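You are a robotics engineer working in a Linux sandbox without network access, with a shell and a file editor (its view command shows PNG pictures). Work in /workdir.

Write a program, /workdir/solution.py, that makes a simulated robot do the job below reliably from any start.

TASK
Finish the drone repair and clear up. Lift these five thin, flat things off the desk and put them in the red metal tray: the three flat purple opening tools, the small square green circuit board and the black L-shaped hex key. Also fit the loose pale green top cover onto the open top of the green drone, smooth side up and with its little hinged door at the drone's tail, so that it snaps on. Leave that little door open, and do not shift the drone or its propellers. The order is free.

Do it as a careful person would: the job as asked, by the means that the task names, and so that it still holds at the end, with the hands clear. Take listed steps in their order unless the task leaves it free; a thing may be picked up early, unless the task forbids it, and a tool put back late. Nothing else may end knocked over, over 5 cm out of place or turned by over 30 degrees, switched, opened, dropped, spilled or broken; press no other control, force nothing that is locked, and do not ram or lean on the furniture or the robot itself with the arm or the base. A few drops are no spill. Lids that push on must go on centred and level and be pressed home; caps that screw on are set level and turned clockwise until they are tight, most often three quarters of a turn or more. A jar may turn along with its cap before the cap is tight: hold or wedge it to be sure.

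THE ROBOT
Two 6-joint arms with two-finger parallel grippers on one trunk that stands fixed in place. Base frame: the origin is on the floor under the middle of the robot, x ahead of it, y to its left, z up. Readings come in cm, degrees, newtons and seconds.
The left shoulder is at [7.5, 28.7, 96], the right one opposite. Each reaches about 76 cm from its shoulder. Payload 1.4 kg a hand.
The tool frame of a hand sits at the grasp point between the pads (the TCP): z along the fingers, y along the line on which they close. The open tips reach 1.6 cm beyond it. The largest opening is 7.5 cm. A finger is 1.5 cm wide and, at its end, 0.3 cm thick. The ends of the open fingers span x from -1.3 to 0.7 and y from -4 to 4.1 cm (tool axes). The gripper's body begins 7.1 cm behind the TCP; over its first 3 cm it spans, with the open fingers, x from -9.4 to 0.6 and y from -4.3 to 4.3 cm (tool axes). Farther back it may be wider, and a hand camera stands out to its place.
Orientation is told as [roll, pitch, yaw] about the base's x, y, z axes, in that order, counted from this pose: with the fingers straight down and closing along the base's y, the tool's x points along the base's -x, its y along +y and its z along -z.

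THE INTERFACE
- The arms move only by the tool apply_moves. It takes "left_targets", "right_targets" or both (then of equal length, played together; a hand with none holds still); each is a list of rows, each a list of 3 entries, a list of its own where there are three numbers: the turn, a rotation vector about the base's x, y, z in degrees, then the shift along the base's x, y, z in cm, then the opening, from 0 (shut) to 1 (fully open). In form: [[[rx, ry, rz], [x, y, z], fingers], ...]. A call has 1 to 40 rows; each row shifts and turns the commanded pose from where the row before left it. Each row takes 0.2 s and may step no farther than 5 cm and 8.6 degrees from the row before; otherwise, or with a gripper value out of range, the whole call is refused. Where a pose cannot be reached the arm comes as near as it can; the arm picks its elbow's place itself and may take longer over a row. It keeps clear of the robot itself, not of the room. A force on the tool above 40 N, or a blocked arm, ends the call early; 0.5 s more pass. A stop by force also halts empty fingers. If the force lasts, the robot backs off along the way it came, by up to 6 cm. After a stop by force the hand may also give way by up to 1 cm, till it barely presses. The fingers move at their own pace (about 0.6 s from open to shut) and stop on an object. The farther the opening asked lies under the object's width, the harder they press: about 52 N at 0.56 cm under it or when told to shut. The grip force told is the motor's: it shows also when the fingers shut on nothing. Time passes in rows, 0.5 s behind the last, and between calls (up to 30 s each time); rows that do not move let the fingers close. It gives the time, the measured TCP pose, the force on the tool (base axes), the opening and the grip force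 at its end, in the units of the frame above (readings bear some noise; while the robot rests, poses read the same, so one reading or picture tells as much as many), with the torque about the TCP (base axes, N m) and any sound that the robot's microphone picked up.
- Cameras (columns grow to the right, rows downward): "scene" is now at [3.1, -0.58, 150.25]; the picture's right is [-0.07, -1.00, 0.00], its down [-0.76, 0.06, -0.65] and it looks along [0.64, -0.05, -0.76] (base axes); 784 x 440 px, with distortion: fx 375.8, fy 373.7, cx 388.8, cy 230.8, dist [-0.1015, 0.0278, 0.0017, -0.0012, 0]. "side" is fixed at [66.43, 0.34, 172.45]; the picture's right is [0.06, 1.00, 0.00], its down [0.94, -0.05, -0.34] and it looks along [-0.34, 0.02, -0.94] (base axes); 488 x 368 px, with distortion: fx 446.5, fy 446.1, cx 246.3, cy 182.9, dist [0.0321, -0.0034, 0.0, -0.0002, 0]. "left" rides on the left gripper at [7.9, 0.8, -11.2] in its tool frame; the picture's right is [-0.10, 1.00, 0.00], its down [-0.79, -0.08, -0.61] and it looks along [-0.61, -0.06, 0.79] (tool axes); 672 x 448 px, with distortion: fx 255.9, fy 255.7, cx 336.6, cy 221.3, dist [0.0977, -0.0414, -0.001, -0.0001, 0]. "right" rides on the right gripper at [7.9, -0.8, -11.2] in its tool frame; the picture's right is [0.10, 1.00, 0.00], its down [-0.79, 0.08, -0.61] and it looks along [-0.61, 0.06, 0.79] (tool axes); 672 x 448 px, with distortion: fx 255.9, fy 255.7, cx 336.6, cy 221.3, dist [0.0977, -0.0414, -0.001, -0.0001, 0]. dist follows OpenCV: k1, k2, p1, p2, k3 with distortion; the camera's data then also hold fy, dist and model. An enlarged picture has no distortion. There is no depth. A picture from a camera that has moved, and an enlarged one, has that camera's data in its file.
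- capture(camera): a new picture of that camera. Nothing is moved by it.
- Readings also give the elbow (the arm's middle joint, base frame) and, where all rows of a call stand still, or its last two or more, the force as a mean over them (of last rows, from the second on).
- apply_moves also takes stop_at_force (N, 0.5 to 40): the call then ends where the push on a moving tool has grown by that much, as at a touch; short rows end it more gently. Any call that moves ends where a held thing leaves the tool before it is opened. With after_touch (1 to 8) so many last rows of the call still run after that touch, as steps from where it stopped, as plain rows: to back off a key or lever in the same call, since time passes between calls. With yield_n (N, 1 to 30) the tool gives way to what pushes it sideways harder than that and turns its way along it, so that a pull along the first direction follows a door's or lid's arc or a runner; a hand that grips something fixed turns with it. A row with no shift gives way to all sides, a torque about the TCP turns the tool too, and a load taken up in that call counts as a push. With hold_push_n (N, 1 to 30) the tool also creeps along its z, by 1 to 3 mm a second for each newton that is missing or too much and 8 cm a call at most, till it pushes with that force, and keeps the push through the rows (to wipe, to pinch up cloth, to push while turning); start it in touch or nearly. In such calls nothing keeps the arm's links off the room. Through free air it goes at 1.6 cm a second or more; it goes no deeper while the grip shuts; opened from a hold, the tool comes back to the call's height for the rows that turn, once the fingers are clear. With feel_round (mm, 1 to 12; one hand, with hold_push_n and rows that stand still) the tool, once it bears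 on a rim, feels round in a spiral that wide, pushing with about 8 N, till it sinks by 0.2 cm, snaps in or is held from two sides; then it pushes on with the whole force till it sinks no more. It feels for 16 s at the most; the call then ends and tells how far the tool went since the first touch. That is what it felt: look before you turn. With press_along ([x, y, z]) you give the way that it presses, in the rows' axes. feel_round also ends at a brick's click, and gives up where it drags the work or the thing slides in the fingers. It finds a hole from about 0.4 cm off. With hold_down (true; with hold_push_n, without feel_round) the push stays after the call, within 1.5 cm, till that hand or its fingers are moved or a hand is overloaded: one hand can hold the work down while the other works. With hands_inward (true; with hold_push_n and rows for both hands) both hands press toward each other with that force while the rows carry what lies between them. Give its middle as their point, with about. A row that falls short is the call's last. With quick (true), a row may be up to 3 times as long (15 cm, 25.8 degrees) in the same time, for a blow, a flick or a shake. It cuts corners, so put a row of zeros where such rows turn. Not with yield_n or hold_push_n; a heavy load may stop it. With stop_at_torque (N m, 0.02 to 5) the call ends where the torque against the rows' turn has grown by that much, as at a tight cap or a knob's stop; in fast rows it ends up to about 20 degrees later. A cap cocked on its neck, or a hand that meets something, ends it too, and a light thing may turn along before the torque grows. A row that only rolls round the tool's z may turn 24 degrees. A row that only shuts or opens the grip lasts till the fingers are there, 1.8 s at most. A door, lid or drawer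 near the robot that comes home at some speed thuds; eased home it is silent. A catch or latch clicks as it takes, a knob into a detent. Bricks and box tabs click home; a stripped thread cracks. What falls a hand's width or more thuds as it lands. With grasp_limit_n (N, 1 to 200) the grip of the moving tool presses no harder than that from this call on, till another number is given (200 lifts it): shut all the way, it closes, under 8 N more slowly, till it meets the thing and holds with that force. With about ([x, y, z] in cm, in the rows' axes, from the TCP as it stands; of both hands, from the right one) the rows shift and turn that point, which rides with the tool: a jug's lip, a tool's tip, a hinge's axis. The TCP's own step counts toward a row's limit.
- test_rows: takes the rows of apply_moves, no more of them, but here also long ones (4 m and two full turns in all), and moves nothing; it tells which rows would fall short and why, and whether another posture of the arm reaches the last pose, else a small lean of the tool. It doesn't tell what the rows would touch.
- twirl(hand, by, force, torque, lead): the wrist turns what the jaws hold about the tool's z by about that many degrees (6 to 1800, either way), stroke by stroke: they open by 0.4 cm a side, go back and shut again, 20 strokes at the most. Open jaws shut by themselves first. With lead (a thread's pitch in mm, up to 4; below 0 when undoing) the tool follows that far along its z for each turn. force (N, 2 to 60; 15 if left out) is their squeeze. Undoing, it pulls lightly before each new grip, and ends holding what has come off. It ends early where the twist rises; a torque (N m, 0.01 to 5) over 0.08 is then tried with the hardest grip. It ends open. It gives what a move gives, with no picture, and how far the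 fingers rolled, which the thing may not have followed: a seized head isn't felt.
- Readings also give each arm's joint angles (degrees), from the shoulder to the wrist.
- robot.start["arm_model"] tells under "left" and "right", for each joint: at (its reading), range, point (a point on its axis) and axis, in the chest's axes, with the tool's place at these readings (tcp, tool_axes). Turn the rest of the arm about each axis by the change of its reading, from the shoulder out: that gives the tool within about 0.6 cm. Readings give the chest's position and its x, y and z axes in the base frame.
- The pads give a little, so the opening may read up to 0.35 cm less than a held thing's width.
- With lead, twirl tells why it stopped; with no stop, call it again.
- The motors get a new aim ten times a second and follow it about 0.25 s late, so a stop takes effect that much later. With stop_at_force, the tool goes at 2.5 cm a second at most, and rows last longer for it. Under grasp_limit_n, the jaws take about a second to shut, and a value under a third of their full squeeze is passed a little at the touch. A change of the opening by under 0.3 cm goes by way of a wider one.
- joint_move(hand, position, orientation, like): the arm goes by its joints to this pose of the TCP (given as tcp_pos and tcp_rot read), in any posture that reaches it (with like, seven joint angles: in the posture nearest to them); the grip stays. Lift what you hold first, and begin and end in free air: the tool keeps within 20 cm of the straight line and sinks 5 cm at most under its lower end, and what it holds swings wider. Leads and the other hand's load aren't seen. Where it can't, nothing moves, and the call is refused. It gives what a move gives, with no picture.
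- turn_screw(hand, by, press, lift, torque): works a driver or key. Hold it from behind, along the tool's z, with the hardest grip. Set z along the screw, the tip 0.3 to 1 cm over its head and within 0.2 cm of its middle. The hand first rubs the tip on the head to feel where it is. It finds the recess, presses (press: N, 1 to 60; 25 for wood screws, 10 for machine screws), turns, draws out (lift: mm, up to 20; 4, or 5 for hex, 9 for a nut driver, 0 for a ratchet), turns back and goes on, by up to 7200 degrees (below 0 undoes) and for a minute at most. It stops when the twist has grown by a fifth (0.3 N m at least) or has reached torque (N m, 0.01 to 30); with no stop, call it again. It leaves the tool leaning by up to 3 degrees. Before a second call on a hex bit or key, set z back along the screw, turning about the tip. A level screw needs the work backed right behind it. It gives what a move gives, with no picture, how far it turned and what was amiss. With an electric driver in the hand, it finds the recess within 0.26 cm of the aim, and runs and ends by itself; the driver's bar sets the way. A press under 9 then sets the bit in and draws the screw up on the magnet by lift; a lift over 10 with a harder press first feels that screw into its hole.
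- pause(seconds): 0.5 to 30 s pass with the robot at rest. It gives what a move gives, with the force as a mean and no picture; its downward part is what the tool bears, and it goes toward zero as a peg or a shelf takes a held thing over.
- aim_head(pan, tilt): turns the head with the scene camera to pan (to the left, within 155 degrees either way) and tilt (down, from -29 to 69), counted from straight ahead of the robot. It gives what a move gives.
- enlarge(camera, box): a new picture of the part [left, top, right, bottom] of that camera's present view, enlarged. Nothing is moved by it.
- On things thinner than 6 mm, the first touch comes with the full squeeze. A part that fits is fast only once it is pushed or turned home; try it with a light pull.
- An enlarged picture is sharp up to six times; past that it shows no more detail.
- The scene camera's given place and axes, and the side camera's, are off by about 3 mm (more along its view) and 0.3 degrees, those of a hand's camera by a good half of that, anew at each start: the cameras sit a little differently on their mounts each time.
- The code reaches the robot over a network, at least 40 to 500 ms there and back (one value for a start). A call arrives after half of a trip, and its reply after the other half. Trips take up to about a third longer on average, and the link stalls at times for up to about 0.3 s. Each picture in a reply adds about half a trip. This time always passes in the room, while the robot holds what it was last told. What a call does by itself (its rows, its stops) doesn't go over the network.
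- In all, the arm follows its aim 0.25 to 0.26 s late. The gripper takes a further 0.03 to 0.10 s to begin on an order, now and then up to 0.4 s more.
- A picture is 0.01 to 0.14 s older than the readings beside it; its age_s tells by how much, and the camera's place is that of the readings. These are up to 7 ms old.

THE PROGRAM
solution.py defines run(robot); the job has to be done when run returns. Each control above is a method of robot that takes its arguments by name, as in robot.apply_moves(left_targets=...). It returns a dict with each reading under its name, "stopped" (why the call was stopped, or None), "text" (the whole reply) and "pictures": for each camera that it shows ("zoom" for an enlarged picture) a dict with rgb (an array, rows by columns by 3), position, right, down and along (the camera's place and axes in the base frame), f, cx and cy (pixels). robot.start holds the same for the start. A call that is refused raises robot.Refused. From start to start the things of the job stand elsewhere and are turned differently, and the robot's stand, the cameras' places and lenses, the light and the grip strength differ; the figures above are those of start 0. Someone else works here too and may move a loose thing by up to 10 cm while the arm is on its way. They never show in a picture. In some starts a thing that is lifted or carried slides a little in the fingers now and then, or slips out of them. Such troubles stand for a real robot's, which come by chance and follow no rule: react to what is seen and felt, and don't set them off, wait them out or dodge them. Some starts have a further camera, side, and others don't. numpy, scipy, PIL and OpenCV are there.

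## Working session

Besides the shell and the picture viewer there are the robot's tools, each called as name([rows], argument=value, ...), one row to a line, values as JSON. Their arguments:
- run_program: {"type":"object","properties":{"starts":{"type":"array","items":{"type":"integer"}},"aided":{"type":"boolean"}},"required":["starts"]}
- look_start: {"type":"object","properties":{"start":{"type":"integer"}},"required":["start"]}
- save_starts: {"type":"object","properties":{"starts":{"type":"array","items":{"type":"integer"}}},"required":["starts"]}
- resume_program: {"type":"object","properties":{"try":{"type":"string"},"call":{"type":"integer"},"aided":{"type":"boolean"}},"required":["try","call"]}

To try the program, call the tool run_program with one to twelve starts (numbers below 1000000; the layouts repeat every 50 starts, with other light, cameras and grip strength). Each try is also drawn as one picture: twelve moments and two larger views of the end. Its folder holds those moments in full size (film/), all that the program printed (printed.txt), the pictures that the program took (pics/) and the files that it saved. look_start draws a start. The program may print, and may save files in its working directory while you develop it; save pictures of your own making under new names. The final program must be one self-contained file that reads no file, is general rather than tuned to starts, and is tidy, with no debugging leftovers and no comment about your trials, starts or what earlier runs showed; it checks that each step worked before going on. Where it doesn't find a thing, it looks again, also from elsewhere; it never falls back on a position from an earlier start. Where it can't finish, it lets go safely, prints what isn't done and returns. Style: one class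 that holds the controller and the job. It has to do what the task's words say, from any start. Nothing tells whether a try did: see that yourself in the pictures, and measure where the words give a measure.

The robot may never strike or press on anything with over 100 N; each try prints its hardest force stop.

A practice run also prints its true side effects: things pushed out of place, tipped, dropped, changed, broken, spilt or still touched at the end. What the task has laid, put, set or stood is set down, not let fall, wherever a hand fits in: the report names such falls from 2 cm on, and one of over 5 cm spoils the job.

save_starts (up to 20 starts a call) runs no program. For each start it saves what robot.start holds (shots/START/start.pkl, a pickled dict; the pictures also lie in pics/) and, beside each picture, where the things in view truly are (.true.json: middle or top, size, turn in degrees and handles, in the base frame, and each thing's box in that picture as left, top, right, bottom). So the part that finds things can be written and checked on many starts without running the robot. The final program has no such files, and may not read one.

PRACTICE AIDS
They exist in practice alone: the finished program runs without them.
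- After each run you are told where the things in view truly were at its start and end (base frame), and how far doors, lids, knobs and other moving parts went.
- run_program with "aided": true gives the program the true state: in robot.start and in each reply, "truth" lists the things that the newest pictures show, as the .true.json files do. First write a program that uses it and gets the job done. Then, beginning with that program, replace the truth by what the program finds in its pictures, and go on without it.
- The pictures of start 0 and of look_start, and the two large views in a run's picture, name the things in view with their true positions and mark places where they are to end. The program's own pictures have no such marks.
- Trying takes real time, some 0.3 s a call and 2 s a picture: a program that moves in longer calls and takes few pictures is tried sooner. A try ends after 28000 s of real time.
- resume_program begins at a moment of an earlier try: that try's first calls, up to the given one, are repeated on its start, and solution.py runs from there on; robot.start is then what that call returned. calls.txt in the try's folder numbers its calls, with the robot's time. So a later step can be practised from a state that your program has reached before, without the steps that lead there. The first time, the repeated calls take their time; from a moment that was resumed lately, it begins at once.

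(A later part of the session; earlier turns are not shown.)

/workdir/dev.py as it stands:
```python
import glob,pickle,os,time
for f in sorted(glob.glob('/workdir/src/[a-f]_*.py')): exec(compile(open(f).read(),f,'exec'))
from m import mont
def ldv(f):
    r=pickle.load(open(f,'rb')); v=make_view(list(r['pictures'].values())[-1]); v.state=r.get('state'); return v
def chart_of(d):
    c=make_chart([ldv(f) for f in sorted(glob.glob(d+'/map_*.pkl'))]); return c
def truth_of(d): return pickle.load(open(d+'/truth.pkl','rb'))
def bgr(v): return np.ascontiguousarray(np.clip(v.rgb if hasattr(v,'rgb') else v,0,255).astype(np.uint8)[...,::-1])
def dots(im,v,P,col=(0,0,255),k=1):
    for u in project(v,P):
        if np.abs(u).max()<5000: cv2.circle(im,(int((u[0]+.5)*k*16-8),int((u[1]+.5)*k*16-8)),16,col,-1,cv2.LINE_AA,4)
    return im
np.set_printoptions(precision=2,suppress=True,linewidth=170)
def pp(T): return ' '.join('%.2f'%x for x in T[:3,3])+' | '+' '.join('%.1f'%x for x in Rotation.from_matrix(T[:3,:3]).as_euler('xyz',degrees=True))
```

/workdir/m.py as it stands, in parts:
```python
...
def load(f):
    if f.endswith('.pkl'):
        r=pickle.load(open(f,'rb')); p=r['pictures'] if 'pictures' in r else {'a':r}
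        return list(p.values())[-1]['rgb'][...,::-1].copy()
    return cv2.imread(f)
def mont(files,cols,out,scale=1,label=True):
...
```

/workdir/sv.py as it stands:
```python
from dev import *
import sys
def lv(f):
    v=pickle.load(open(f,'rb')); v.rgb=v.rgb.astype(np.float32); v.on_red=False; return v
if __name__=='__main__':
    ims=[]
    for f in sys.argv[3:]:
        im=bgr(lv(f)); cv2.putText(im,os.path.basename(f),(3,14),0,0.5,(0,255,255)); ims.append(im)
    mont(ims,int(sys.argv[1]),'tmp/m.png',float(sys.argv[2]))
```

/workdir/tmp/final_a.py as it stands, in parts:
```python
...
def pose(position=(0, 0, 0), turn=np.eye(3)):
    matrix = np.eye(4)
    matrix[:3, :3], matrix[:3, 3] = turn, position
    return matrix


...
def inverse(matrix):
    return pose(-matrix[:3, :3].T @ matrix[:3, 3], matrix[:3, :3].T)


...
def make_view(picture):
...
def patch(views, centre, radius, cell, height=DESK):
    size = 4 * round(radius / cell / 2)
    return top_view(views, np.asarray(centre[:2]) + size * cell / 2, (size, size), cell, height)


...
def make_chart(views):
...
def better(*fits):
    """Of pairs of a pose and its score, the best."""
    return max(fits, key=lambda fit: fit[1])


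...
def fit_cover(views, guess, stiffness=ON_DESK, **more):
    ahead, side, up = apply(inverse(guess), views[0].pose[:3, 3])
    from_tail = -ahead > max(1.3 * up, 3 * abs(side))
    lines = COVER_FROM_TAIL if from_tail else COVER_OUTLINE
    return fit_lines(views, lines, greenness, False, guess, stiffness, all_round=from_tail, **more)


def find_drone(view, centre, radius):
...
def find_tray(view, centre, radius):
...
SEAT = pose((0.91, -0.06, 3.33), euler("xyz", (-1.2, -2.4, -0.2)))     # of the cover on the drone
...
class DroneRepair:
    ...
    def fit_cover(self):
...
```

run_program(starts=[40,41,42,43,44,45,46,47,48,49])

```text
start 40: the program ran to its end; ended at 515 s after 359 calls; force stops 0; side effects: none; picture: runs/055_start40/film.png
truly, at the start (base frame, cm): hex key middle [39.1, -23.0, 75.2], turned -114.0 degrees; red battery tray top [53.8, 3.4, 75.2], turned 176.0 degrees; wide opening wedge middle [41.1, 1.2, 75.2], turned 121.0 degrees; pry tool middle [41.8, -8.0, 75.2], turned 101.0 degrees; steel case opener middle [55.0, -16.4, 75.2], turned -47.0 degrees; spare motor board middle [49.5, -26.8, 75.1], turned -129.0 degrees; camera drone middle [39.8, 18.6, 77.0], turned -33.0 degrees; chipped propeller blade middle [29.3, 13.5, 78.1], turned to -0.0 degrees (shut 0.0, open 360.0); rear left first propeller blade middle [30.2, 15.3, 78.0], turned to 0.0 degrees (shut 0.0, open 360.0); rear left motor middle [27.5, 16.0, 77.4], turned to 0.0 degrees (shut 0.0, open 360.0); rear left drone arm middle [29.9, 16.1, 76.5], turned to 0.0 degrees (shut 0.0, open 100.0); front left second propeller blade middle [35.9, 24.3, 80.2], turned to 0.0 degrees (shut 0.0, open 360.0); front left first propeller blade middle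 [35.2, 24.9, 80.0], turned to 0.0 degrees (shut 0.0, open 360.0); front left motor middle [34.4, 26.9, 79.5], turned to -0.0 degrees (shut 0.0, open 360.0); front left drone arm middle [35.2, 25.8, 78.1], turned to 0.0 degrees (shut 0.0, open 100.0); rear right drone arm middle [42.1, 9.0, 76.5], turned to 0.0 degrees (shut 0.0, open 100.0)
truly, at the end (base frame, cm): hex key middle [54.4, 2.7, 75.4], turned -143.0 degrees; red battery tray top [53.8, 3.4, 75.2], turned 176.0 degrees; wide opening wedge middle [54.0, 5.6, 75.4], turned 117.0 degrees; pry tool middle [53.7, 1.7, 75.6], turned 128.0 degrees; steel case opener middle [54.7, 0.4, 75.6], turned -47.0 degrees; spare motor board middle [52.8, 5.1, 75.7], turned -81.0 degrees; camera drone middle [39.9, 18.5, 77.0], turned -33.0 degrees; screw of the front left first propeller blade middle [34.2, 27.2, 80.1], turned -37.0 degrees; screw of the front left second propeller blade middle [35.1, 26.9, 80.3], turned -37.0 degrees; front left motor middle [34.5, 26.8, 79.5], turned to 0.0 degrees (shut 0.0, open 360.0); front left first propeller blade middle [35.3, 24.8, 80.0], turned to -0.2 degrees (shut 0.0, open 360.0); front left drone arm middle [35.4, 25.7, 78.1], turned to 0.0 degrees (shut 0.0, open 100.0); front left second propeller blade middle [36.1, 24.2, 80.2], turned to -0.2 degrees (shut 0.0, open 360.0); screw of the chipped propeller blade middle [27.9, 15.5, 78.2], turned -36.0 degrees; rear left motor middle [27.7, 15.8, 77.4], turned to 0.1 degrees (shut 0.0, open 360.0); drone camera middle [43.0, 24.2, 77.1], turned to 0.1 degrees (shut 0.0, open -85.0)
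truly, parts that move: chipped propeller blade turns from 0 (shut) to 360 (open) degrees: -0 at the start, -0 to -0 on the way, -0 at the end; rear left first propeller blade turns from 0 (shut) to 360 (open) degrees: 0 at the start, -0.2 to 0 on the way, -0.2 at the end; rear left motor turns from 0 (shut) to 360 (open) degrees: 0 at the start, -0.1 to 0.1 on the way, 0.1 at the end; rear left drone arm turns from 0 (shut) to 100 (open) degrees: 0 at the start, 0 to 0 on the way, 0 at the end; front left second propeller blade turns from 0 (shut) to 360 (open) degrees: 0 at the start, -0.3 to 0 on the way, -0.2 at the end; front left first propeller blade turns from 0 (shut) to 360 (open) degrees: 0 at the start, -0.4 to 0 on the way, -0.2 at the end; front left motor turns from 0 (shut) to 360 (open) degrees: -0 at the start, -0.1 to -0 on the way, 0 at the end; front left drone arm turns from 0 (shut) to 100 (open) degrees: 0 at the start, 0 to 0 on the way, 0 at the end
Setback: the right arm stopped in row 7 (right hand): the held thing left the tool; the commanded pose is now the measured one
Setback: the cover has not snapped on
Done: the five things are in the tray and the cover is on the drone.

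start 41: the program ran to its end; ended at 332 s after 240 calls; force stops 0; side effects: none; picture: runs/055_start41/film.png
truly, at the start (base frame, cm): hex key middle [42.9, -27.1, 75.2], turned -14.0 degrees; red battery tray top [41.6, -2.5, 75.2], turned 99.0 degrees; wide opening wedge middle [43.7, -11.0, 75.2], turned 90.0 degrees; pry tool middle [41.0, -16.1, 75.2], turned 85.0 degrees; steel case opener middle [53.2, -30.2, 75.2], turned -44.0 degrees; spare motor board middle [42.6, -34.0, 75.1], turned -102.0 degrees; camera drone middle [40.4, 16.1, 77.0], turned 104.0 degrees; front left motor middle [38.7, 6.3, 79.5], turned to -0.0 degrees (shut 0.0, open 360.0); front left second propeller blade middle [39.3, 9.4, 80.2], turned to 0.0 degrees (shut 0.0, open 360.0); front left first propeller blade middle [39.5, 8.4, 80.0], turned to 0.0 degrees (shut 0.0, open 360.0); front left drone arm middle [38.8, 7.8, 78.1], turned to 0.0 degrees (shut 0.0, open 100.0); drone camera middle [34.3, 14.1, 77.1], turned to 0.0 degrees (shut 0.0, open -85.0); front right first propeller blade middle [31.6, 22.1, 80.1], turned to -0.0 degrees (shut 0.0, open 360.0); red battery tray middle [41.6, -2.5, 76.7], turned 99.0 degrees; front right motor middle [33.9, 23.3, 79.5], turned to 0.0 degrees (shut 0.0, open 360.0); front right drone arm middle [34.8, 22.1, 78.1], turned to 0.0 degrees (shut 0.0, open 100.0)
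truly, at the end (base frame, cm): hex key middle [41.3, -0.8, 75.4], turned -23.0 degrees; red battery tray top [41.6, -2.5, 75.2], turned 99.0 degrees; wide opening wedge middle [43.0, -4.4, 75.9], turned 140.0 degrees; pry tool middle [41.0, -4.6, 75.7], turned 139.0 degrees; steel case opener middle [39.9, -1.1, 75.8], turned -34.0 degrees; spare motor board middle [43.9, -2.6, 76.2], turned 53.0 degrees; camera drone middle [40.3, 16.5, 77.0], turned 106.0 degrees; front right second propeller blade middle [32.0, 26.2, 80.1], turned to 1.2 degrees (shut 0.0, open 360.0); screw of the front right second propeller blade middle [32.8, 23.7, 80.2], turned 102.0 degrees; front right first propeller blade middle [31.3, 22.1, 80.1], turned to -0.3 degrees (shut 0.0, open 360.0); screw of the front right first propeller blade middle [33.6, 23.1, 80.2], turned 102.0 degrees; front right motor middle [33.5, 23.4, 79.5], turned to -0.2 degrees (shut 0.0, open 360.0); front right drone arm middle [34.4, 22.2, 78.1], turned to 0.0 degrees (shut 0.0, open 100.0); rear right second propeller blade middle [44.8, 30.8, 78.0], turned to -0.2 degrees (shut 0.0, open 360.0); rear right first propeller blade middle [42.9, 26.9, 78.0], turned to -0.3 degrees (shut 0.0, open 360.0); screw of the rear right second propeller blade middle [45.0, 28.1, 78.1], turned 102.0 degrees
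truly, parts that move: front left motor turns from 0 (shut) to 360 (open) degrees: -0 at the start, -0 to -0 on the way, 0 at the end; front left second propeller blade turns from 0 (shut) to 360 (open) degrees: 0 at the start, 0 to 0.8 on the way, 0.8 at the end; front left first propeller blade turns from 0 (shut) to 360 (open) degrees: 0 at the start, 0 to 0.5 on the way, 0.5 at the end; front left drone arm turns from 0 (shut) to 100 (open) degrees: 0 at the start, 0 to 0 on the way, 0 at the end; drone camera turns from 0 (shut) to -85 (open) degrees: 0 at the start, 0 to 0 on the way, 0 at the end; front right first propeller blade turns from 0 (shut) to 360 (open) degrees: -0 at the start, -0.5 to -0 on the way, -0.3 at the end; front right motor turns from 0 (shut) to 360 (open) degrees: 0 at the start, -0.3 to 0 on the way, -0.2 at the end; front right drone arm turns from 0 (shut) to 100 (open) degrees: 0 at the start, 0 to 0 on the way, 0 at the end
Done: the five things are in the tray and the cover is on the drone.

start 42: the program ran to its end; ended at 607 s after 388 calls; force stops 1, the hardest at 40 N; side effects: none; picture: runs/055_start42/film.png
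truly, at the start (base frame, cm): hex key middle [42.3, -20.1, 75.2], turned -103.0 degrees; red battery tray top [53.7, -8.7, 75.2], turned -84.0 degrees; wide opening wedge middle [62.8, -21.4, 75.2], turned -160.0 degrees; pry tool middle [51.2, -24.9, 75.2], turned -130.0 degrees; steel case opener middle [61.0, -33.6, 75.2], turned -44.0 degrees; spare motor board middle [47.2, -44.0, 75.1], turned -51.0 degrees; camera drone middle [54.9, 7.1, 77.0], turned 173.0 degrees; front right second propeller blade middle [42.7, 3.3, 80.0], turned to 0.3 degrees (shut 0.0, open 360.0); front right first propeller blade middle [46.1, 1.0, 80.1], turned to -0.2 degrees (shut 0.0, open 360.0); front right motor middle [45.8, 3.6, 79.5], turned to -0.0 degrees (shut 0.0, open 360.0); front right drone arm middle [47.3, 3.9, 78.1], turned to 0.0 degrees (shut 0.0, open 100.0); rear right second propeller blade middle [43.4, 16.8, 77.9], turned to 0.1 degrees (shut 0.0, open 360.0); rear right first propeller blade middle [46.3, 13.5, 78.0], turned to -0.1 degrees (shut 0.0, open 360.0); rear right drone arm middle [48.6, 14.8, 76.5], turned to 0.0 degrees (shut 0.0, open 100.0); drone camera middle [54.6, 0.6, 77.1], turned to 0.0 degrees (shut 0.0, open -85.0); red battery tray middle [53.7, -8.7, 76.7], turned -84.0 degrees
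truly, at the end (base frame, cm): hex key middle [53.2, -8.1, 75.4], turned -45.0 degrees; red battery tray top [53.7, -8.7, 75.2], turned -84.0 degrees; wide opening wedge middle [50.4, -9.2, 76.2], turned -179.0 degrees; pry tool middle [55.2, -6.9, 75.6], turned -49.0 degrees; steel case opener middle [55.8, -9.3, 75.6], turned -34.0 degrees; spare motor board middle [51.6, -8.4, 76.0], turned -112.0 degrees; camera drone middle [55.0, 7.0, 77.0], turned 174.0 degrees; rear right second propeller blade middle [43.3, 16.5, 78.0], turned to 0.1 degrees (shut 0.0, open 360.0)
truly, parts that move: front right second propeller blade turns from 0 (shut) to 360 (open) degrees: 0.3 at the start, 0.3 to 0.3 on the way, 0.3 at the end; front right first propeller blade turns from 0 (shut) to 360 (open) degrees: -0.2 at the start, -0.2 to -0.2 on the way, -0.2 at the end; front right motor turns from 0 (shut) to 360 (open) degrees: -0 at the start, -0 to -0 on the way, -0 at the end; front right drone arm turns from 0 (shut) to 100 (open) degrees: 0 at the start, 0 to 0 on the way, 0 at the end; rear right second propeller blade turns from 0 (shut) to 360 (open) degrees: 0.1 at the start, 0.1 to 0.1 on the way, 0.1 at the end; rear right first propeller blade turns from 0 (shut) to 360 (open) degrees: -0.1 at the start, -0.1 to -0.1 on the way, -0.1 at the end; rear right drone arm turns from 0 (shut) to 100 (open) degrees: 0 at the start, 0 to 0 on the way, 0 at the end; drone camera turns from 0 (shut) to -85 (open) degrees: 0 at the start, 0 to 0 on the way, 0 at the end
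Setback: the hex key is no longer where it was
Setback: the right arm stopped in row 3 (right hand): the force on the tool passed its limit at 40 N (the readings are from after the stop); the commanded pose is now the measured one
Setback: the fingers missed the wedge
Setback: the fingers missed the wedge
Done: the five things are in the tray and the cover is on the drone.

start 43: the program ran to its end; ended at 435 s after 288 calls; force stops 0; side effects: none; picture: runs/055_start43/film.png
truly, at the start (base frame, cm): hex key middle [43.2, -22.0, 75.2], turned -62.0 degrees; red battery tray top [49.7, -6.6, 75.2], turned 18.0 degrees; wide opening wedge middle [48.7, -16.0, 75.2], turned 90.0 degrees; pry tool middle [63.0, -32.1, 75.2], turned -13.0 degrees; steel case opener middle [56.6, -38.5, 75.2], turned -97.0 degrees; spare motor board middle [50.9, -32.0, 75.1], turned -131.0 degrees; camera drone middle [46.7, 10.7, 77.0], turned 98.0 degrees; front right first propeller blade middle [38.5, 17.5, 80.1], turned to -0.0 degrees (shut 0.0, open 360.0); drone camera middle [40.4, 9.3, 77.1], turned to 0.0 degrees (shut 0.0, open -85.0); front left second propeller blade middle [45.0, 4.1, 80.2], turned to 0.0 degrees (shut 0.0, open 360.0); front left motor middle [44.0, 1.1, 79.5], turned to -0.0 degrees (shut 0.0, open 360.0); front left first propeller blade middle [45.0, 3.1, 80.0], turned to 0.0 degrees (shut 0.0, open 360.0); front left drone arm middle [44.3, 2.6, 78.1], turned to 0.0 degrees (shut 0.0, open 100.0); front right motor middle [40.8, 18.5, 79.5], turned to 0.0 degrees (shut 0.0, open 360.0); front right drone arm middle [41.6, 17.2, 78.1], turned to 0.0 degrees (shut 0.0, open 100.0); front right second propeller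 blade middle [39.8, 21.5, 80.1], turned to -0.0 degrees (shut 0.0, open 360.0)
truly, at the end (base frame, cm): hex key middle [51.9, -6.4, 75.4], turned -83.0 degrees; red battery tray top [49.7, -6.6, 75.2], turned 18.0 degrees; wide opening wedge middle [48.5, -7.5, 75.4], turned -179.0 degrees; pry tool middle [48.8, -4.0, 75.8], turned 85.0 degrees; steel case opener middle [50.9, -6.0, 75.8], turned -91.0 degrees; spare motor board middle [49.0, -8.9, 75.9], turned -67.0 degrees; camera drone middle [46.8, 10.8, 77.0], turned 98.0 degrees; front right second propeller blade middle [39.9, 21.5, 80.1], turned to 0.9 degrees (shut 0.0, open 360.0); front right first propeller blade middle [38.6, 17.5, 80.1], turned to -0.0 degrees (shut 0.0, open 360.0); screw of the front right first propeller blade middle [41.1, 18.3, 80.2], turned 95.0 degrees; front right motor middle [41.0, 18.5, 79.5], turned to 0.0 degrees (shut 0.0, open 360.0); front right drone arm middle [41.8, 17.2, 78.1], turned to 0.1 degrees (shut 0.0, open 100.0)
truly, parts that move: front right first propeller blade turns from 0 (shut) to 360 (open) degrees: -0 at the start, -0 to -0 on the way, -0 at the end; drone camera turns from 0 (shut) to -85 (open) degrees: 0 at the start, 0 to 0 on the way, 0 at the end; front left second propeller blade turns from 0 (shut) to 360 (open) degrees: 0 at the start, 0 to 0.5 on the way, 0.5 at the end; front left motor turns from 0 (shut) to 360 (open) degrees: -0 at the start, -0 to 0.1 on the way, 0.1 at the end; front left first propeller blade turns from 0 (shut) to 360 (open) degrees: 0 at the start, 0 to 0.4 on the way, 0.4 at the end; front left drone arm turns from 0 (shut) to 100 (open) degrees: 0 at the start, 0 to 0 on the way, 0 at the end; front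 right motor turns from 0 (shut) to 360 (open) degrees: 0 at the start, 0 to 0 on the way, 0 at the end; front right drone arm turns from 0 (shut) to 100 (open) degrees: 0 at the start, 0 to 0.1 on the way, 0.1 at the end
Setback: the board is no longer where it was
Done: the five things are in the tray and the cover is on the drone.

start 44: the program ran to its end; ended at 450 s after 287 calls; force stops 0; side effects: none; picture: runs/055_start44/film.png
truly, at the start (base frame, cm): hex key middle [38.6, -29.8, 75.2], turned 100.0 degrees; red battery tray top [51.2, -3.5, 75.2], turned 147.0 degrees; wide opening wedge middle [43.7, -16.0, 75.2], turned 90.0 degrees; pry tool middle [51.5, -23.4, 75.2], turned -130.0 degrees; steel case opener middle [53.4, -34.7, 75.2], turned 166.0 degrees; spare motor board middle [46.8, -33.4, 75.1], turned -47.0 degrees; camera drone middle [49.2, 12.2, 77.0], turned -90.0 degrees; rear right motor middle [41.2, 2.9, 77.4], turned to 0.0 degrees (shut 0.0, open 360.0); rear right second propeller blade middle [41.0, -0.4, 78.0], turned to -0.0 degrees (shut 0.0, open 360.0); rear right first propeller blade middle [43.9, 2.8, 78.0], turned to 0.0 degrees (shut 0.0, open 360.0); rear right drone arm middle [42.4, 5.0, 76.5], turned to 0.0 degrees (shut 0.0, open 100.0); chipped propeller blade middle [39.2, 18.2, 78.1], turned to -0.0 degrees (shut 0.0, open 360.0); rear left first propeller blade middle [41.1, 18.4, 78.0], turned to 0.0 degrees (shut 0.0, open 360.0); rear left motor middle [40.3, 21.0, 77.4], turned to 0.0 degrees (shut 0.0, open 360.0); rear left drone arm middle [41.6, 19.1, 76.5], turned to 0.0 degrees (shut 0.0, open 100.0); front right motor middle [53.9, 3.7, 79.5], turned to 0.0 degrees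 (shut 0.0, open 360.0)
truly, at the end (base frame, cm): hex key middle [51.5, -2.8, 75.4], turned -105.0 degrees; red battery tray top [51.2, -3.5, 75.2], turned 147.0 degrees; wide opening wedge middle [51.7, -2.6, 75.4], turned -32.0 degrees; pry tool middle [49.2, -2.2, 76.0], turned 121.0 degrees; steel case opener middle [48.8, -3.2, 75.7], turned 159.0 degrees; spare motor board middle [51.4, -5.4, 75.9], turned -90.0 degrees; camera drone middle [49.2, 12.2, 77.0], turned -90.0 degrees; chipped propeller blade middle [39.2, 18.2, 78.1], turned to 0.0 degrees (shut 0.0, open 360.0); rear left first propeller blade middle [41.2, 18.4, 78.0], turned to 0.0 degrees (shut 0.0, open 360.0); rear left drone arm middle [41.7, 19.1, 76.5], turned to 0.0 degrees (shut 0.0, open 100.0); screw of the front left first propeller blade middle [53.4, 21.7, 80.1], turned -94.0 degrees
truly, parts that move: rear right motor turns from 0 (shut) to 360 (open) degrees: 0 at the start, 0 to 0 on the way, -0 at the end; rear right second propeller blade turns from 0 (shut) to 360 (open) degrees: -0 at the start, -0 to -0 on the way, 0 at the end; rear right first propeller blade turns from 0 (shut) to 360 (open) degrees: 0 at the start, 0 to 0 on the way, -0 at the end; rear right drone arm turns from 0 (shut) to 100 (open) degrees: 0 at the start, 0 to 0 on the way, 0 at the end; chipped propeller blade turns from 0 (shut) to 360 (open) degrees: -0 at the start, -0 to -0 on the way, 0 at the end; rear left first propeller blade turns from 0 (shut) to 360 (open) degrees: 0 at the start, 0 to 0 on the way, 0 at the end; rear left motor turns from 0 (shut) to 360 (open) degrees: 0 at the start, 0 to 0 on the way, 0 at the end; rear left drone arm turns from 0 (shut) to 100 (open) degrees: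 0 at the start, 0 to 0 on the way, 0 at the end
Setback: the right arm stopped in row 6 (right hand): the held thing left the tool; the commanded pose is now the measured one
Setback: the right arm stopped in row 1 (right hand): the held thing left the tool; the commanded pose is now the measured one
Setback: the right arm stopped in row 1 (right hand): the held thing left the tool; the commanded pose is now the measured one
Done: the five things are in the tray and the cover is on the drone.

start 45: the program ran to its end; ended at 409 s after 267 calls; force stops 0; side effects: none; picture: runs/055_start45/film.png
truly, at the start (base frame, cm): hex key middle [37.2, -24.3, 75.2], turned 80.0 degrees; red battery tray top [47.5, -2.4, 75.2], turned 81.0 degrees; wide opening wedge middle [37.8, -6.5, 75.2], turned 4.0 degrees; pry tool middle [52.8, -14.7, 75.2], turned -120.0 degrees; steel case opener middle [43.3, -27.6, 75.2], turned -172.0 degrees; spare motor board middle [51.8, -26.6, 75.1], turned 15.0 degrees; camera drone middle [48.6, 13.6, 77.0], turned -161.0 degrees; front right second propeller blade middle [39.3, 4.9, 80.1], turned to -0.0 degrees (shut 0.0, open 360.0); rear right second propeller blade middle [34.0, 17.3, 78.0], turned to -0.0 degrees (shut 0.0, open 360.0); rear right first propeller blade middle [38.0, 15.6, 78.0], turned to 0.0 degrees (shut 0.0, open 360.0); front right motor middle [42.0, 6.5, 79.5], turned to 0.0 degrees (shut 0.0, open 360.0); rear right motor middle [37.2, 18.2, 77.4], turned to 0.0 degrees (shut 0.0, open 360.0); front right first propeller blade middle [43.4, 4.3, 80.1], turned to -0.0 degrees (shut 0.0, open 360.0); front right drone arm middle [43.1, 7.4, 78.1], turned to 0.0 degrees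 (shut 0.0, open 100.0); rear right drone arm middle [39.6, 17.8, 76.5], turned to 0.0 degrees (shut 0.0, open 100.0); drone camera middle [51.2, 7.7, 77.1], turned to 0.0 degrees (shut 0.0, open -85.0)
truly, at the end (base frame, cm): hex key middle [46.9, -5.1, 75.4], turned 150.0 degrees; red battery tray top [47.5, -2.4, 75.2], turned 81.0 degrees; wide opening wedge middle [48.4, -1.5, 75.7], turned -64.0 degrees; pry tool middle [48.4, -2.9, 75.8], turned -70.0 degrees; steel case opener middle [46.2, -0.2, 75.6], turned 107.0 degrees; spare motor board middle [49.2, -3.1, 76.0], turned -120.0 degrees; camera drone middle [48.5, 13.7, 77.0], turned -161.0 degrees; rear right second propeller blade middle [34.0, 17.4, 78.0], turned to 0.1 degrees (shut 0.0, open 360.0); rear right motor middle [37.2, 18.4, 77.4], turned to 0.2 degrees (shut 0.0, open 360.0); rear right first propeller blade middle [38.0, 15.8, 78.0], turned to 0.1 degrees (shut 0.0, open 360.0); rear right drone arm middle [39.6, 17.9, 76.5], turned to 0.0 degrees (shut 0.0, open 100.0); battery door middle [46.6, 19.6, 79.5], turned to 0.1 degrees (shut 75.0, open 0.0); chipped propeller blade middle [51.0, 25.1, 78.1], turned to 0.3 degrees (shut 0.0, open 360.0); rear left first propeller blade middle [51.9, 23.3, 78.0], turned to 0.7 degrees (shut 0.0, open 360.0)
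truly, parts that move: front right second propeller blade turns from 0 (shut) to 360 (open) degrees: -0 at the start, -0 to -0 on the way, -0 at the end; rear right second propeller blade turns from 0 (shut) to 360 (open) degrees: -0 at the start, -0 to 0.1 on the way, 0.1 at the end; rear right first propeller blade turns from 0 (shut) to 360 (open) degrees: 0 at the start, 0 to 0.1 on the way, 0.1 at the end; front right motor turns from 0 (shut) to 360 (open) degrees: 0 at the start, 0 to 0 on the way, 0 at the end; rear right motor turns from 0 (shut) to 360 (open) degrees: 0 at the start, 0 to 0.2 on the way, 0.2 at the end; front right first propeller blade turns from 0 (shut) to 360 (open) degrees: -0 at the start, -0 to -0 on the way, -0 at the end; front right drone arm turns from 0 (shut) to 100 (open) degrees: 0 at the start, 0 to 0.1 on the way, 0.1 at the end; rear right drone arm turns from 0 (shut) to 100 (open) degrees: 0 at the start, 0 to 0 on the way, 0 at the end
Done: the five things are in the tray and the cover is on the drone.

start 46: the program ran to its end; ended at 351 s after 242 calls; force stops 0; side effects: none; picture: runs/055_start46/film.png
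truly, at the start (base frame, cm): hex key middle [37.2, -22.2, 75.2], turned -80.0 degrees; red battery tray top [50.3, -2.8, 75.2], turned -10.0 degrees; wide opening wedge middle [43.7, -11.0, 75.2], turned 90.0 degrees; pry tool middle [52.1, -18.3, 75.2], turned 176.0 degrees; steel case opener middle [53.1, -28.2, 75.2], turned 14.0 degrees; spare motor board middle [47.3, -15.8, 75.1], turned 177.0 degrees; camera drone middle [43.5, 14.0, 77.0], turned -147.0 degrees; front right second propeller blade middle [36.6, 3.3, 80.1], turned to -0.0 degrees (shut 0.0, open 360.0); rear right second propeller blade middle [28.5, 14.1, 78.0], turned to -0.0 degrees (shut 0.0, open 360.0); front right motor middle [38.8, 5.5, 79.5], turned to 0.0 degrees (shut 0.0, open 360.0); rear right first propeller blade middle [32.8, 13.5, 78.0], turned to 0.0 degrees (shut 0.0, open 360.0); front right first propeller blade middle [40.7, 3.7, 80.1], turned to -0.0 degrees (shut 0.0, open 360.0); rear right motor middle [31.3, 15.8, 77.4], turned to 0.0 degrees (shut 0.0, open 360.0); front right drone arm middle [39.7, 6.7, 78.1], turned to 0.0 degrees (shut 0.0, open 100.0); rear right drone arm middle [33.8, 15.9, 76.5], turned to 0.0 degrees (shut 0.0, open 100.0); drone camera middle [47.4, 8.9, 77.1], turned to 0.0 degrees (shut 0.0, open -85.0)
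truly, at the end (base frame, cm): hex key middle [49.3, -2.7, 75.4], turned -98.0 degrees; red battery tray top [50.3, -2.8, 75.2], turned -10.0 degrees; wide opening wedge middle [49.6, -2.1, 75.4], turned 170.0 degrees; pry tool middle [52.2, -2.4, 75.4], turned 145.0 degrees; steel case opener middle [49.3, -5.1, 75.8], turned -117.0 degrees; spare motor board middle [50.8, 0.1, 75.7], turned 165.0 degrees; camera drone middle [43.7, 13.9, 77.0], turned -148.0 degrees; chipped propeller blade middle [43.5, 25.6, 78.1], turned to 0.0 degrees (shut 0.0, open 360.0); screw of the chipped propeller blade middle [46.1, 26.1, 78.2], turned -152.0 degrees; rear left first propeller blade middle [44.7, 24.1, 78.0], turned to -0.6 degrees (shut 0.0, open 360.0); battery door middle [40.5, 19.2, 79.5], turned to 0.1 degrees (shut 75.0, open 0.0); rear right motor middle [31.6, 15.8, 77.4], turned to -0.0 degrees (shut 0.0, open 360.0); rear left motor middle [46.5, 26.2, 77.4], turned to -0.2 degrees (shut 0.0, open 360.0); screw of the rear left first propeller blade middle [47.1, 25.8, 78.1], turned -152.0 degrees; rear right second propeller blade middle [28.7, 14.2, 78.0], turned to 0.5 degrees (shut 0.0, open 360.0); rear left drone arm middle [45.6, 24.0, 76.5], turned to 0.0 degrees (shut 0.0, open 100.0)
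truly, parts that move: front right second propeller blade turns from 0 (shut) to 360 (open) degrees: -0 at the start, -0 to -0 on the way, -0 at the end; rear right second propeller blade turns from 0 (shut) to 360 (open) degrees: -0 at the start, -0 to 0.5 on the way, 0.5 at the end; front right motor turns from 0 (shut) to 360 (open) degrees: 0 at the start, 0 to 0.2 on the way, 0.2 at the end; rear right first propeller blade turns from 0 (shut) to 360 (open) degrees: 0 at the start, 0 to 0 on the way, 0 at the end; front right first propeller blade turns from 0 (shut) to 360 (open) degrees: -0 at the start, -0 to -0 on the way, -0 at the end; rear right motor turns from 0 (shut) to 360 (open) degrees: 0 at the start, 0 to 0 on the way, -0 at the end; front right drone arm turns from 0 (shut) to 100 (open) degrees: 0 at the start, 0 to 0.7 on the way, 0 at the end; rear right drone arm turns from 0 (shut) to 100 (open) degrees: 0 at the start, 0 to 0 on the way, 0 at the end
Done: the five things are in the tray and the cover is on the drone.

start 47: the program ran to its end; ended at 406 s after 257 calls; force stops 0; side effects: none; picture: runs/055_start47/film.png
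truly, at the start (base frame, cm): hex key middle [34.3, -16.9, 75.2], turned -4.0 degrees; red battery tray top [45.5, 3.4, 75.2], turned 99.0 degrees; wide opening wedge middle [38.7, -6.0, 75.2], turned 90.0 degrees; pry tool middle [51.2, -10.7, 75.2], turned 26.0 degrees; steel case opener middle [44.1, -22.8, 75.2], turned 152.0 degrees; spare motor board middle [36.3, -27.5, 75.1], turned -159.0 degrees; camera drone middle [42.4, 18.9, 77.0], turned -107.0 degrees; rear right second propeller blade middle [30.9, 9.3, 78.0], turned to -0.0 degrees (shut 0.0, open 360.0); rear right first propeller blade middle [34.6, 11.6, 78.0], turned to 0.0 degrees (shut 0.0, open 360.0); rear right motor middle [32.0, 12.4, 77.4], turned to 0.0 degrees (shut 0.0, open 360.0); rear right drone arm middle [33.8, 14.1, 76.5], turned to 0.0 degrees (shut 0.0, open 100.0); front right second propeller blade middle [44.1, 6.3, 80.1], turned to -0.0 degrees (shut 0.0, open 360.0); front right motor middle [44.3, 9.4, 79.5], turned to 0.0 degrees (shut 0.0, open 360.0); front right drone arm middle [44.2, 10.9, 78.1], turned to 0.0 degrees (shut 0.0, open 100.0); front right first propeller blade middle [46.9, 9.3, 80.1], turned to -0.0 degrees (shut 0.0, open 360.0); chipped propeller blade middle [34.6, 27.6, 78.1], turned to -0.0 degrees (shut 0.0, open 360.0)
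truly, at the end (base frame, cm): hex key middle [45.3, 4.5, 75.4], turned 17.0 degrees; red battery tray top [45.5, 3.4, 75.2], turned 99.0 degrees; wide opening wedge middle [45.8, 0.9, 75.3], turned 115.0 degrees; pry tool middle [47.2, 3.4, 75.9], turned 160.0 degrees; steel case opener middle [47.1, 1.6, 76.2], turned 85.0 degrees; spare motor board middle [48.9, 4.4, 76.2], turned -87.0 degrees; camera drone middle [42.4, 18.9, 77.0], turned -107.0 degrees; screw of the rear left first propeller blade middle [37.1, 30.1, 78.1], turned -110.0 degrees; rear left motor middle [36.5, 30.0, 77.4], turned to 0.0 degrees (shut 0.0, open 360.0); chipped propeller blade middle [34.6, 27.6, 78.1], turned to 0.0 degrees (shut 0.0, open 360.0); rear left first propeller blade middle [36.5, 27.3, 78.0], turned to 0.0 degrees (shut 0.0, open 360.0); rear left drone arm middle [37.2, 27.8, 76.5], turned to 0.0 degrees (shut 0.0, open 100.0); battery door middle [36.5, 20.8, 79.5], turned to 0.1 degrees (shut 75.0, open 0.0); front left first propeller blade middle [47.2, 25.1, 80.0], turned to 0.0 degrees (shut 0.0, open 360.0); front left second propeller blade middle [46.8, 24.2, 80.2], turned to 0.0 degrees (shut 0.0, open 360.0); screw of the front left first propeller blade middle [49.2, 26.9, 80.1], turned -110.0 degrees
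truly, parts that move: rear right second propeller blade turns from 0 (shut) to 360 (open) degrees: -0 at the start, -0 to -0 on the way, -0 at the end; rear right first propeller blade turns from 0 (shut) to 360 (open) degrees: 0 at the start, 0 to 0 on the way, 0 at the end; rear right motor turns from 0 (shut) to 360 (open) degrees: 0 at the start, 0 to 0 on the way, 0 at the end; rear right drone arm turns from 0 (shut) to 100 (open) degrees: 0 at the start, 0 to 0 on the way, 0 at the end; front right second propeller blade turns from 0 (shut) to 360 (open) degrees: -0 at the start, -0 to -0 on the way, -0 at the end; front right motor turns from 0 (shut) to 360 (open) degrees: 0 at the start, 0 to 0 on the way, 0 at the end; front right drone arm turns from 0 (shut) to 100 (open) degrees: 0 at the start, 0 to 0 on the way, 0 at the end; front right first propeller blade turns from 0 (shut) to 360 (open) degrees: -0 at the start, -0 to -0 on the way, -0 at the end
Done: the five things are in the tray and the cover is on the drone.

start 48: the program ran to its end; ended at 476 s after 265 calls; force stops 0; side effects: none; picture: runs/055_start48/film.png
truly, at the start (base frame, cm): hex key middle [34.0, -21.4, 75.2], turned -84.0 degrees; red battery tray top [40.2, -5.6, 75.2], turned -97.0 degrees; wide opening wedge middle [52.1, -1.1, 75.2], turned -9.0 degrees; pry tool middle [42.6, -19.5, 75.2], turned 27.0 degrees; steel case opener middle [51.4, -24.1, 75.2], turned 9.0 degrees; spare motor board middle [40.8, -34.0, 75.1], turned -53.0 degrees; camera drone middle [42.2, 11.6, 77.0], turned -113.0 degrees; rear right second propeller blade middle [29.8, 3.1, 78.0], turned to -0.0 degrees (shut 0.0, open 360.0); rear right motor middle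 [31.2, 6.1, 77.4], turned to 0.0 degrees (shut 0.0, open 360.0); rear right first propeller blade middle [33.7, 5.0, 78.0], turned to 0.0 degrees (shut 0.0, open 360.0); rear right drone arm middle [33.1, 7.6, 76.5], turned to 0.0 degrees (shut 0.0, open 100.0); front right second propeller blade middle [42.6, -1.1, 80.1], turned to -0.0 degrees (shut 0.0, open 360.0); front right motor middle [43.2, 1.9, 79.5], turned to 0.0 degrees (shut 0.0, open 360.0); front right drone arm middle [43.2, 3.4, 78.1], turned to 0.0 degrees (shut 0.0, open 100.0); chipped propeller blade middle [35.3, 21.0, 78.1], turned to -0.0 degrees (shut 0.0, open 360.0); rear left first propeller blade middle [37.2, 20.5, 78.0], turned to 0.0 degrees (shut 0.0, open 360.0)
truly, at the end (base frame, cm): hex key middle [40.3, -5.7, 75.4], turned -8.0 degrees; red battery tray top [40.2, -5.6, 75.2], turned -97.0 degrees; wide opening wedge middle [39.9, -4.9, 75.4], turned -96.0 degrees; pry tool middle [38.4, -5.9, 75.8], turned -149.0 degrees; steel case opener middle [41.6, -6.0, 75.8], turned -141.0 degrees; spare motor board middle [38.0, -5.8, 76.2], turned -53.0 degrees; camera drone middle [42.2, 11.6, 77.0], turned -113.0 degrees; chipped propeller blade middle [35.2, 21.0, 78.1], turned to 0.0 degrees (shut 0.0, open 360.0); rear left first propeller blade middle [37.1, 20.5, 78.0], turned to 0.0 degrees (shut 0.0, open 360.0); rear left drone arm middle [37.8, 20.9, 76.5], turned to 0.0 degrees (shut 0.0, open 100.0); battery door middle [36.5, 14.1, 79.5], turned to 0.1 degrees (shut 75.0, open 0.0); front left first propeller blade middle [47.5, 17.3, 80.0], turned to 0.0 degrees (shut 0.0, open 360.0)
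truly, parts that move: rear right second propeller blade turns from 0 (shut) to 360 (open) degrees: -0 at the start, -0 to -0 on the way, -0 at the end; rear right motor turns from 0 (shut) to 360 (open) degrees: 0 at the start, 0 to 0 on the way, 0 at the end; rear right first propeller blade turns from 0 (shut) to 360 (open) degrees: 0 at the start, 0 to 0 on the way, 0 at the end; rear right drone arm turns from 0 (shut) to 100 (open) degrees: 0 at the start, 0 to 0 on the way, 0 at the end; front right second propeller blade turns from 0 (shut) to 360 (open) degrees: -0 at the start, -0 to -0 on the way, -0 at the end; front right motor turns from 0 (shut) to 360 (open) degrees: 0 at the start, 0 to 0 on the way, 0 at the end; front right drone arm turns from 0 (shut) to 100 (open) degrees: 0 at the start, 0 to 0 on the way, 0 at the end; chipped propeller blade turns from 0 (shut) to 360 (open) degrees: -0 at the start, -0 to -0 on the way, 0 at the end
Setback: the left arm stopped in row 6 (left hand): the held thing left the tool; the commanded pose is now the measured one
Done: the five things are in the tray and the cover is on the drone.

start 49: the program ran to its end; ended at 355 s after 245 calls; force stops 0; side effects: none; picture: runs/055_start49/film.png
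truly, at the start (base frame, cm): hex key middle [38.9, -26.9, 75.2], turned -3.0 degrees; red battery tray top [49.0, -15.5, 75.2], turned -115.0 degrees; wide opening wedge middle [36.2, -10.9, 75.2], turned -14.0 degrees; pry tool middle [51.8, -30.2, 75.2], turned 121.0 degrees; steel case opener middle [43.3, -36.7, 75.2], turned 70.0 degrees; spare motor board middle [40.5, -45.8, 75.1], turned -146.0 degrees; camera drone middle [46.3, 7.7, 77.0], turned -12.0 degrees; rear left motor middle [35.8, 0.8, 77.4], turned to 0.0 degrees (shut 0.0, open 360.0); rear left first propeller blade middle [38.5, 1.1, 78.0], turned to 0.0 degrees (shut 0.0, open 360.0); chipped propeller blade middle [38.4, -0.9, 78.1], turned to -0.0 degrees (shut 0.0, open 360.0); front left first propeller blade middle [39.7, 11.9, 80.0], turned to 0.0 degrees (shut 0.0, open 360.0); front left motor middle [38.1, 13.5, 79.5], turned to -0.0 degrees (shut 0.0, open 360.0); front left second propeller blade middle [40.6, 11.6, 80.2], turned to 0.0 degrees (shut 0.0, open 360.0); rear left drone arm middle [38.0, 1.7, 76.5], turned to 0.0 degrees (shut 0.0, open 100.0); front left drone arm middle [39.4, 12.7, 78.1], turned to 0.0 degrees (shut 0.0, open 100.0); red battery tray middle [49.0, -15.5, 76.7], turned -115.0 degrees
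truly, at the end (base frame, cm): hex key middle [48.3, -17.4, 75.4], turned 114.0 degrees; red battery tray top [49.0, -15.5, 75.2], turned -115.0 degrees; wide opening wedge middle [47.7, -13.9, 75.8], turned -62.0 degrees; pry tool middle [48.3, -19.5, 75.6], turned 68.0 degrees; steel case opener middle [44.5, -14.1, 75.8], turned 151.0 degrees; spare motor board middle [49.5, -17.5, 76.0], turned -118.0 degrees; camera drone middle [46.3, 7.8, 77.0], turned -11.0 degrees; front left motor middle [38.2, 13.5, 79.5], turned to -0.0 degrees (shut 0.0, open 360.0); front left first propeller blade middle [39.7, 11.9, 80.0], turned to -0.1 degrees (shut 0.0, open 360.0); front left drone arm middle [39.4, 12.8, 78.1], turned to 0.0 degrees (shut 0.0, open 100.0); front left second propeller blade middle [40.6, 11.7, 80.2], turned to -0.1 degrees (shut 0.0, open 360.0)
truly, parts that move: rear left motor turns from 0 (shut) to 360 (open) degrees: 0 at the start, 0 to 0 on the way, 0 at the end; rear left first propeller blade turns from 0 (shut) to 360 (open) degrees: 0 at the start, 0 to 0 on the way, 0 at the end; chipped propeller blade turns from 0 (shut) to 360 (open) degrees: -0 at the start, -0 to -0 on the way, -0 at the end; front left first propeller blade turns from 0 (shut) to 360 (open) degrees: 0 at the start, -0.1 to 0 on the way, -0.1 at the end; front left motor turns from 0 (shut) to 360 (open) degrees: -0 at the start, -0 to -0 on the way, -0 at the end; front left second propeller blade turns from 0 (shut) to 360 (open) degrees: 0 at the start, -0.1 to 0 on the way, -0.1 at the end; rear left drone arm turns from 0 (shut) to 100 (open) degrees: 0 at the start, 0 to 0 on the way, 0 at the end; front left drone arm turns from 0 (shut) to 100 (open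) degrees: 0 at the start, 0 to 0 on the way, 0 at the end
Done: the five things are in the tray and the cover is on the drone.
```

```bash
cd /workdir; ls runs/055_start40 runs/055_start40/film; ls runs/055_start40/pics | tail -22 | tr '\n' ' '; ls runs/055_start40/pics | head -20 | tr '\n' ' '; f=$(ls runs/055_start40/pics/*zoom*.json | tail -1); cat $f | head -c 600; echo; cat t61.py; grep -n -A16 "^def make_view" src/b_cam.py
```

```text
runs/055_start40:
calls.txt
film
film.png
pics
printed.txt
solution.py

runs/055_start40/film:
00_0s.png
01_25s.png
02_49s.png
03_84s.png
04_103s.png
05_142s.png
06_178s.png
07_223s.png
08_281s.png
09_387s.png
10_459s.png
11_515s.png
377_left.json 377_left.png 390_left.json 390_left.png 394_scene.json 394_scene.png 395_zoom.json 395_zoom.png 396_zoom.json 396_zoom.png 397_zoom.json 397_zoom.png 398_zoom.json 398_zoom.png 399_zoom.json 399_zoom.png 400_zoom.json 400_zoom.png 401_zoom.json 401_zoom.png 402_zoom.json 402_zoom.png 000_left.json 000_left.png 000_right.json 000_right.png 000_scene.json 000_scene.png 000_side.json 000_side.png 005_scene.json 005_scene.png 006_zoom.json 006_zoom.png 007_zoom.json 007_zoom.png 008_zoom.json 008_zoom.png 009_zoom.json 009_zoom.png 010_zoom.json 010_zoom.png {"position": [2.29, 0.0, 149.19], "right": [0.0007, -1.0, 0.0], "down": [-0.8483, -0.0006, -0.5295], "along": [0.5295, 0.0003, -0.8483], "f": 1927.7, "cx": 1274.0, "cy": 399.5, "age_s": 0.055}
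# last chart of each try around drone and tray
from sv import *
import sys,glob
ims=[]
for d in sorted(glob.glob(f'runs/{sys.argv[1]}_*'),key=lambda s:int(s.split('start')[1])):
    v=lv(sorted(glob.glob(d+'/chart*.v'),key=lambda s:int(s.split('chart')[1][:-2]))[-1]); v.hidden=None
    l=lv(sorted(glob.glob(d+'/l*.v'),key=lambda s:int(s.split('/l')[1][:-2]))[-1])
    c=(l.drone[:3,3]+l.tray[:3,3])/2
    p=patch([v],c+(0,2,0),19,0.075,77); im=bgr(p)[60:-60]; im=np.ascontiguousarray(im); cv2.putText(im,d.split('start')[1],(3,24),0,0.9,(0,255,255),2); ims.append(im)
mont(ims,3,'tmp/m.png',1.0)
4:def make_view(picture):
5-    axes = Rotation.from_matrix(np.array([picture["right"], picture["down"], picture["along"]]).T)
6-    lens = np.array([[picture["f"], 0, picture["cx"]],
7-                     [0, picture.get("fy", picture["f"]), picture["cy"]], [0, 0, 1.0]])
8-    return SimpleNamespace(rgb=np.asarray(picture["rgb"], np.float32), lens=lens, hidden=None, on_red=False,
9-                           pose=pose(picture["position"], axes.as_matrix()),
10-                           dist=np.array(picture.get("dist", np.zeros(5)), float))
11-
12-
13-def project(view, points):
14-    local = apply(inverse(view.pose), points)
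15-    depth = np.maximum(local[..., 2], 1e-3)
16-    x, y = local[..., 0] / depth, local[..., 1] / depth
17-    k1, k2, p1, p2 = view.dist[:4]
18-    r2 = np.minimum(x * x + y * y, 2.6)
19-    radial = 1 + k1 * r2 + k2 * r2 * r2
20-    x, y = (x * radial + 2 * p1 * x * y + p2 * (r2 + 2 * x * x),
```

```bash
cd /workdir && cat > t71.py <<'E'
# clean runs: first and last map side by side, with measures. t71.py RUN
from sv import *
import json
def view(f):
    p=json.load(open(f[:-4]+'.json')); p['rgb']=cv2.imread(f)[...,::-1]; return make_view(p)
ims=[]
for d in sorted(glob.glob(f'runs/{sys.argv[1]}_*'),key=lambda s:int(s.split('start')[1])):
    z=sorted(glob.glob(d+'/pics/*_zoom.png'),key=lambda s:int(os.path.basename(s).split('_')[0])); n=d.split('start')[1]
    a,b=[make_chart([view(f) for f in fs]) for fs in (z[:8],z[-8:])]
    drone=find_drone(a,(47,15),32)[0]; tray=find_tray(a,(47,0),32)[0]; seat=drone@SEAT
    c,s=better(*[fit_cover([b],seat@pose(k)) for k in ((0,0,0),(.5,0,0),(-.5,0,0),(0,.5,0),(0,-.5,0))])
    print(n,'cover vs seat of the drone at the start: %.2f'%s,pp(inverse(seat)@c))
    for v,tag in ((a,'start'),(b,'end')):
        v.hidden=None; im=np.ascontiguousarray(bgr(patch([v],0.62*drone[:3,3]+0.38*tray[:3,3],22,0.1,78))[50:-50]); cv2.putText(im,n+' '+tag,(3,20),0,0.7,(0,255,255),2); ims.append(im)
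mont(ims[:12],4,'tmp/m.png',1.0)
if ims[12:]: mont(ims[12:],4,'tmp/m2.png',1.0)
E
python3 t71.py 055
```

```text
Traceback (most recent call last):
  File "/workdir/t71.py", line 10, in <module>
    drone=find_drone(a,(47,15),32)[0]; tray=find_tray(a,(47,0),32)[0]; seat=drone@SEAT
                                                                                  ^^^^
NameError: name 'SEAT' is not defined
```

View /workdir/tmp/m.png

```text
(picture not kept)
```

View /workdir/tmp/m2.png

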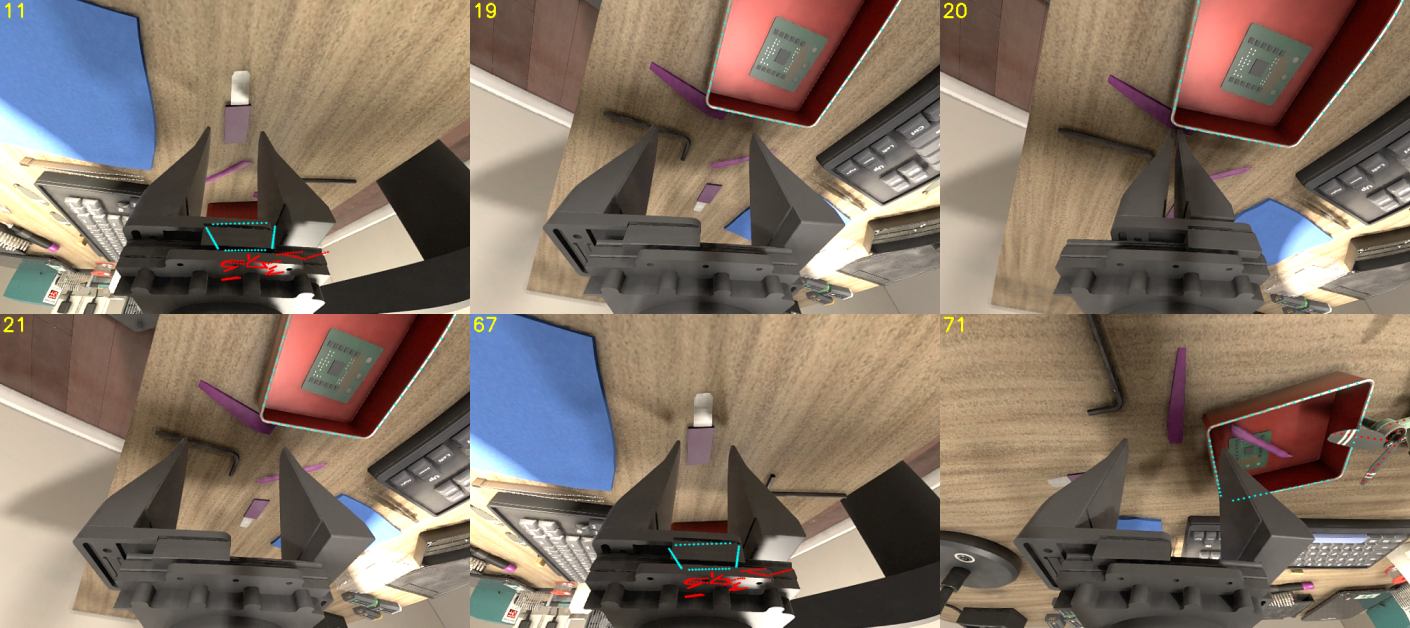

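```bash
cd /workdir && rm -f tmp/m.png tmp/m2.png && sed -i 's/^import json/import json\nSEAT=pose((0.91,-0.06,3.33),euler("xyz",(-1.2,-2.4,-0.2)))/' t71.py && python3 t71.py 055 && ls -la tmp/m.png tmp/m2.png
```

```text
40 cover vs seat of the drone at the start: 0.82 0.02 -0.25 -0.01 | -0.0 0.0 -0.4
41 cover vs seat of the drone at the start: 0.82 0.02 -0.26 -0.01 | 0.1 -0.1 2.7
42 cover vs seat of the drone at the start: 0.85 0.10 0.39 -0.00 | 0.2 -0.2 3.7
43 cover vs seat of the drone at the start: 0.78 -0.21 0.08 -0.01 | 0.0 -0.1 0.9
44 cover vs seat of the drone at the start: 0.83 0.12 -0.02 -0.01 | -0.1 -0.1 0.1
45 cover vs seat of the drone at the start: 0.92 -0.01 0.12 -0.00 | 0.0 -0.0 1.0
46 cover vs seat of the drone at the start: 0.85 0.23 0.18 0.02 | -0.0 -0.1 0.1
47 cover vs seat of the drone at the start: 0.79 0.10 0.05 -0.00 | 0.0 -0.1 0.4
48 cover vs seat of the drone at the start: 0.87 0.07 -0.08 0.02 | -0.0 -0.1 -0.5
49 cover vs seat of the drone at the start: 0.82 0.15 -0.14 -0.01 | -0.1 0.0 -0.8
-rw-r--r-- 1 agent agent 3300570 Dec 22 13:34 tmp/m.png
-rw-r--r-- 1 agent agent 2239695 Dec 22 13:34 tmp/m2.png
```

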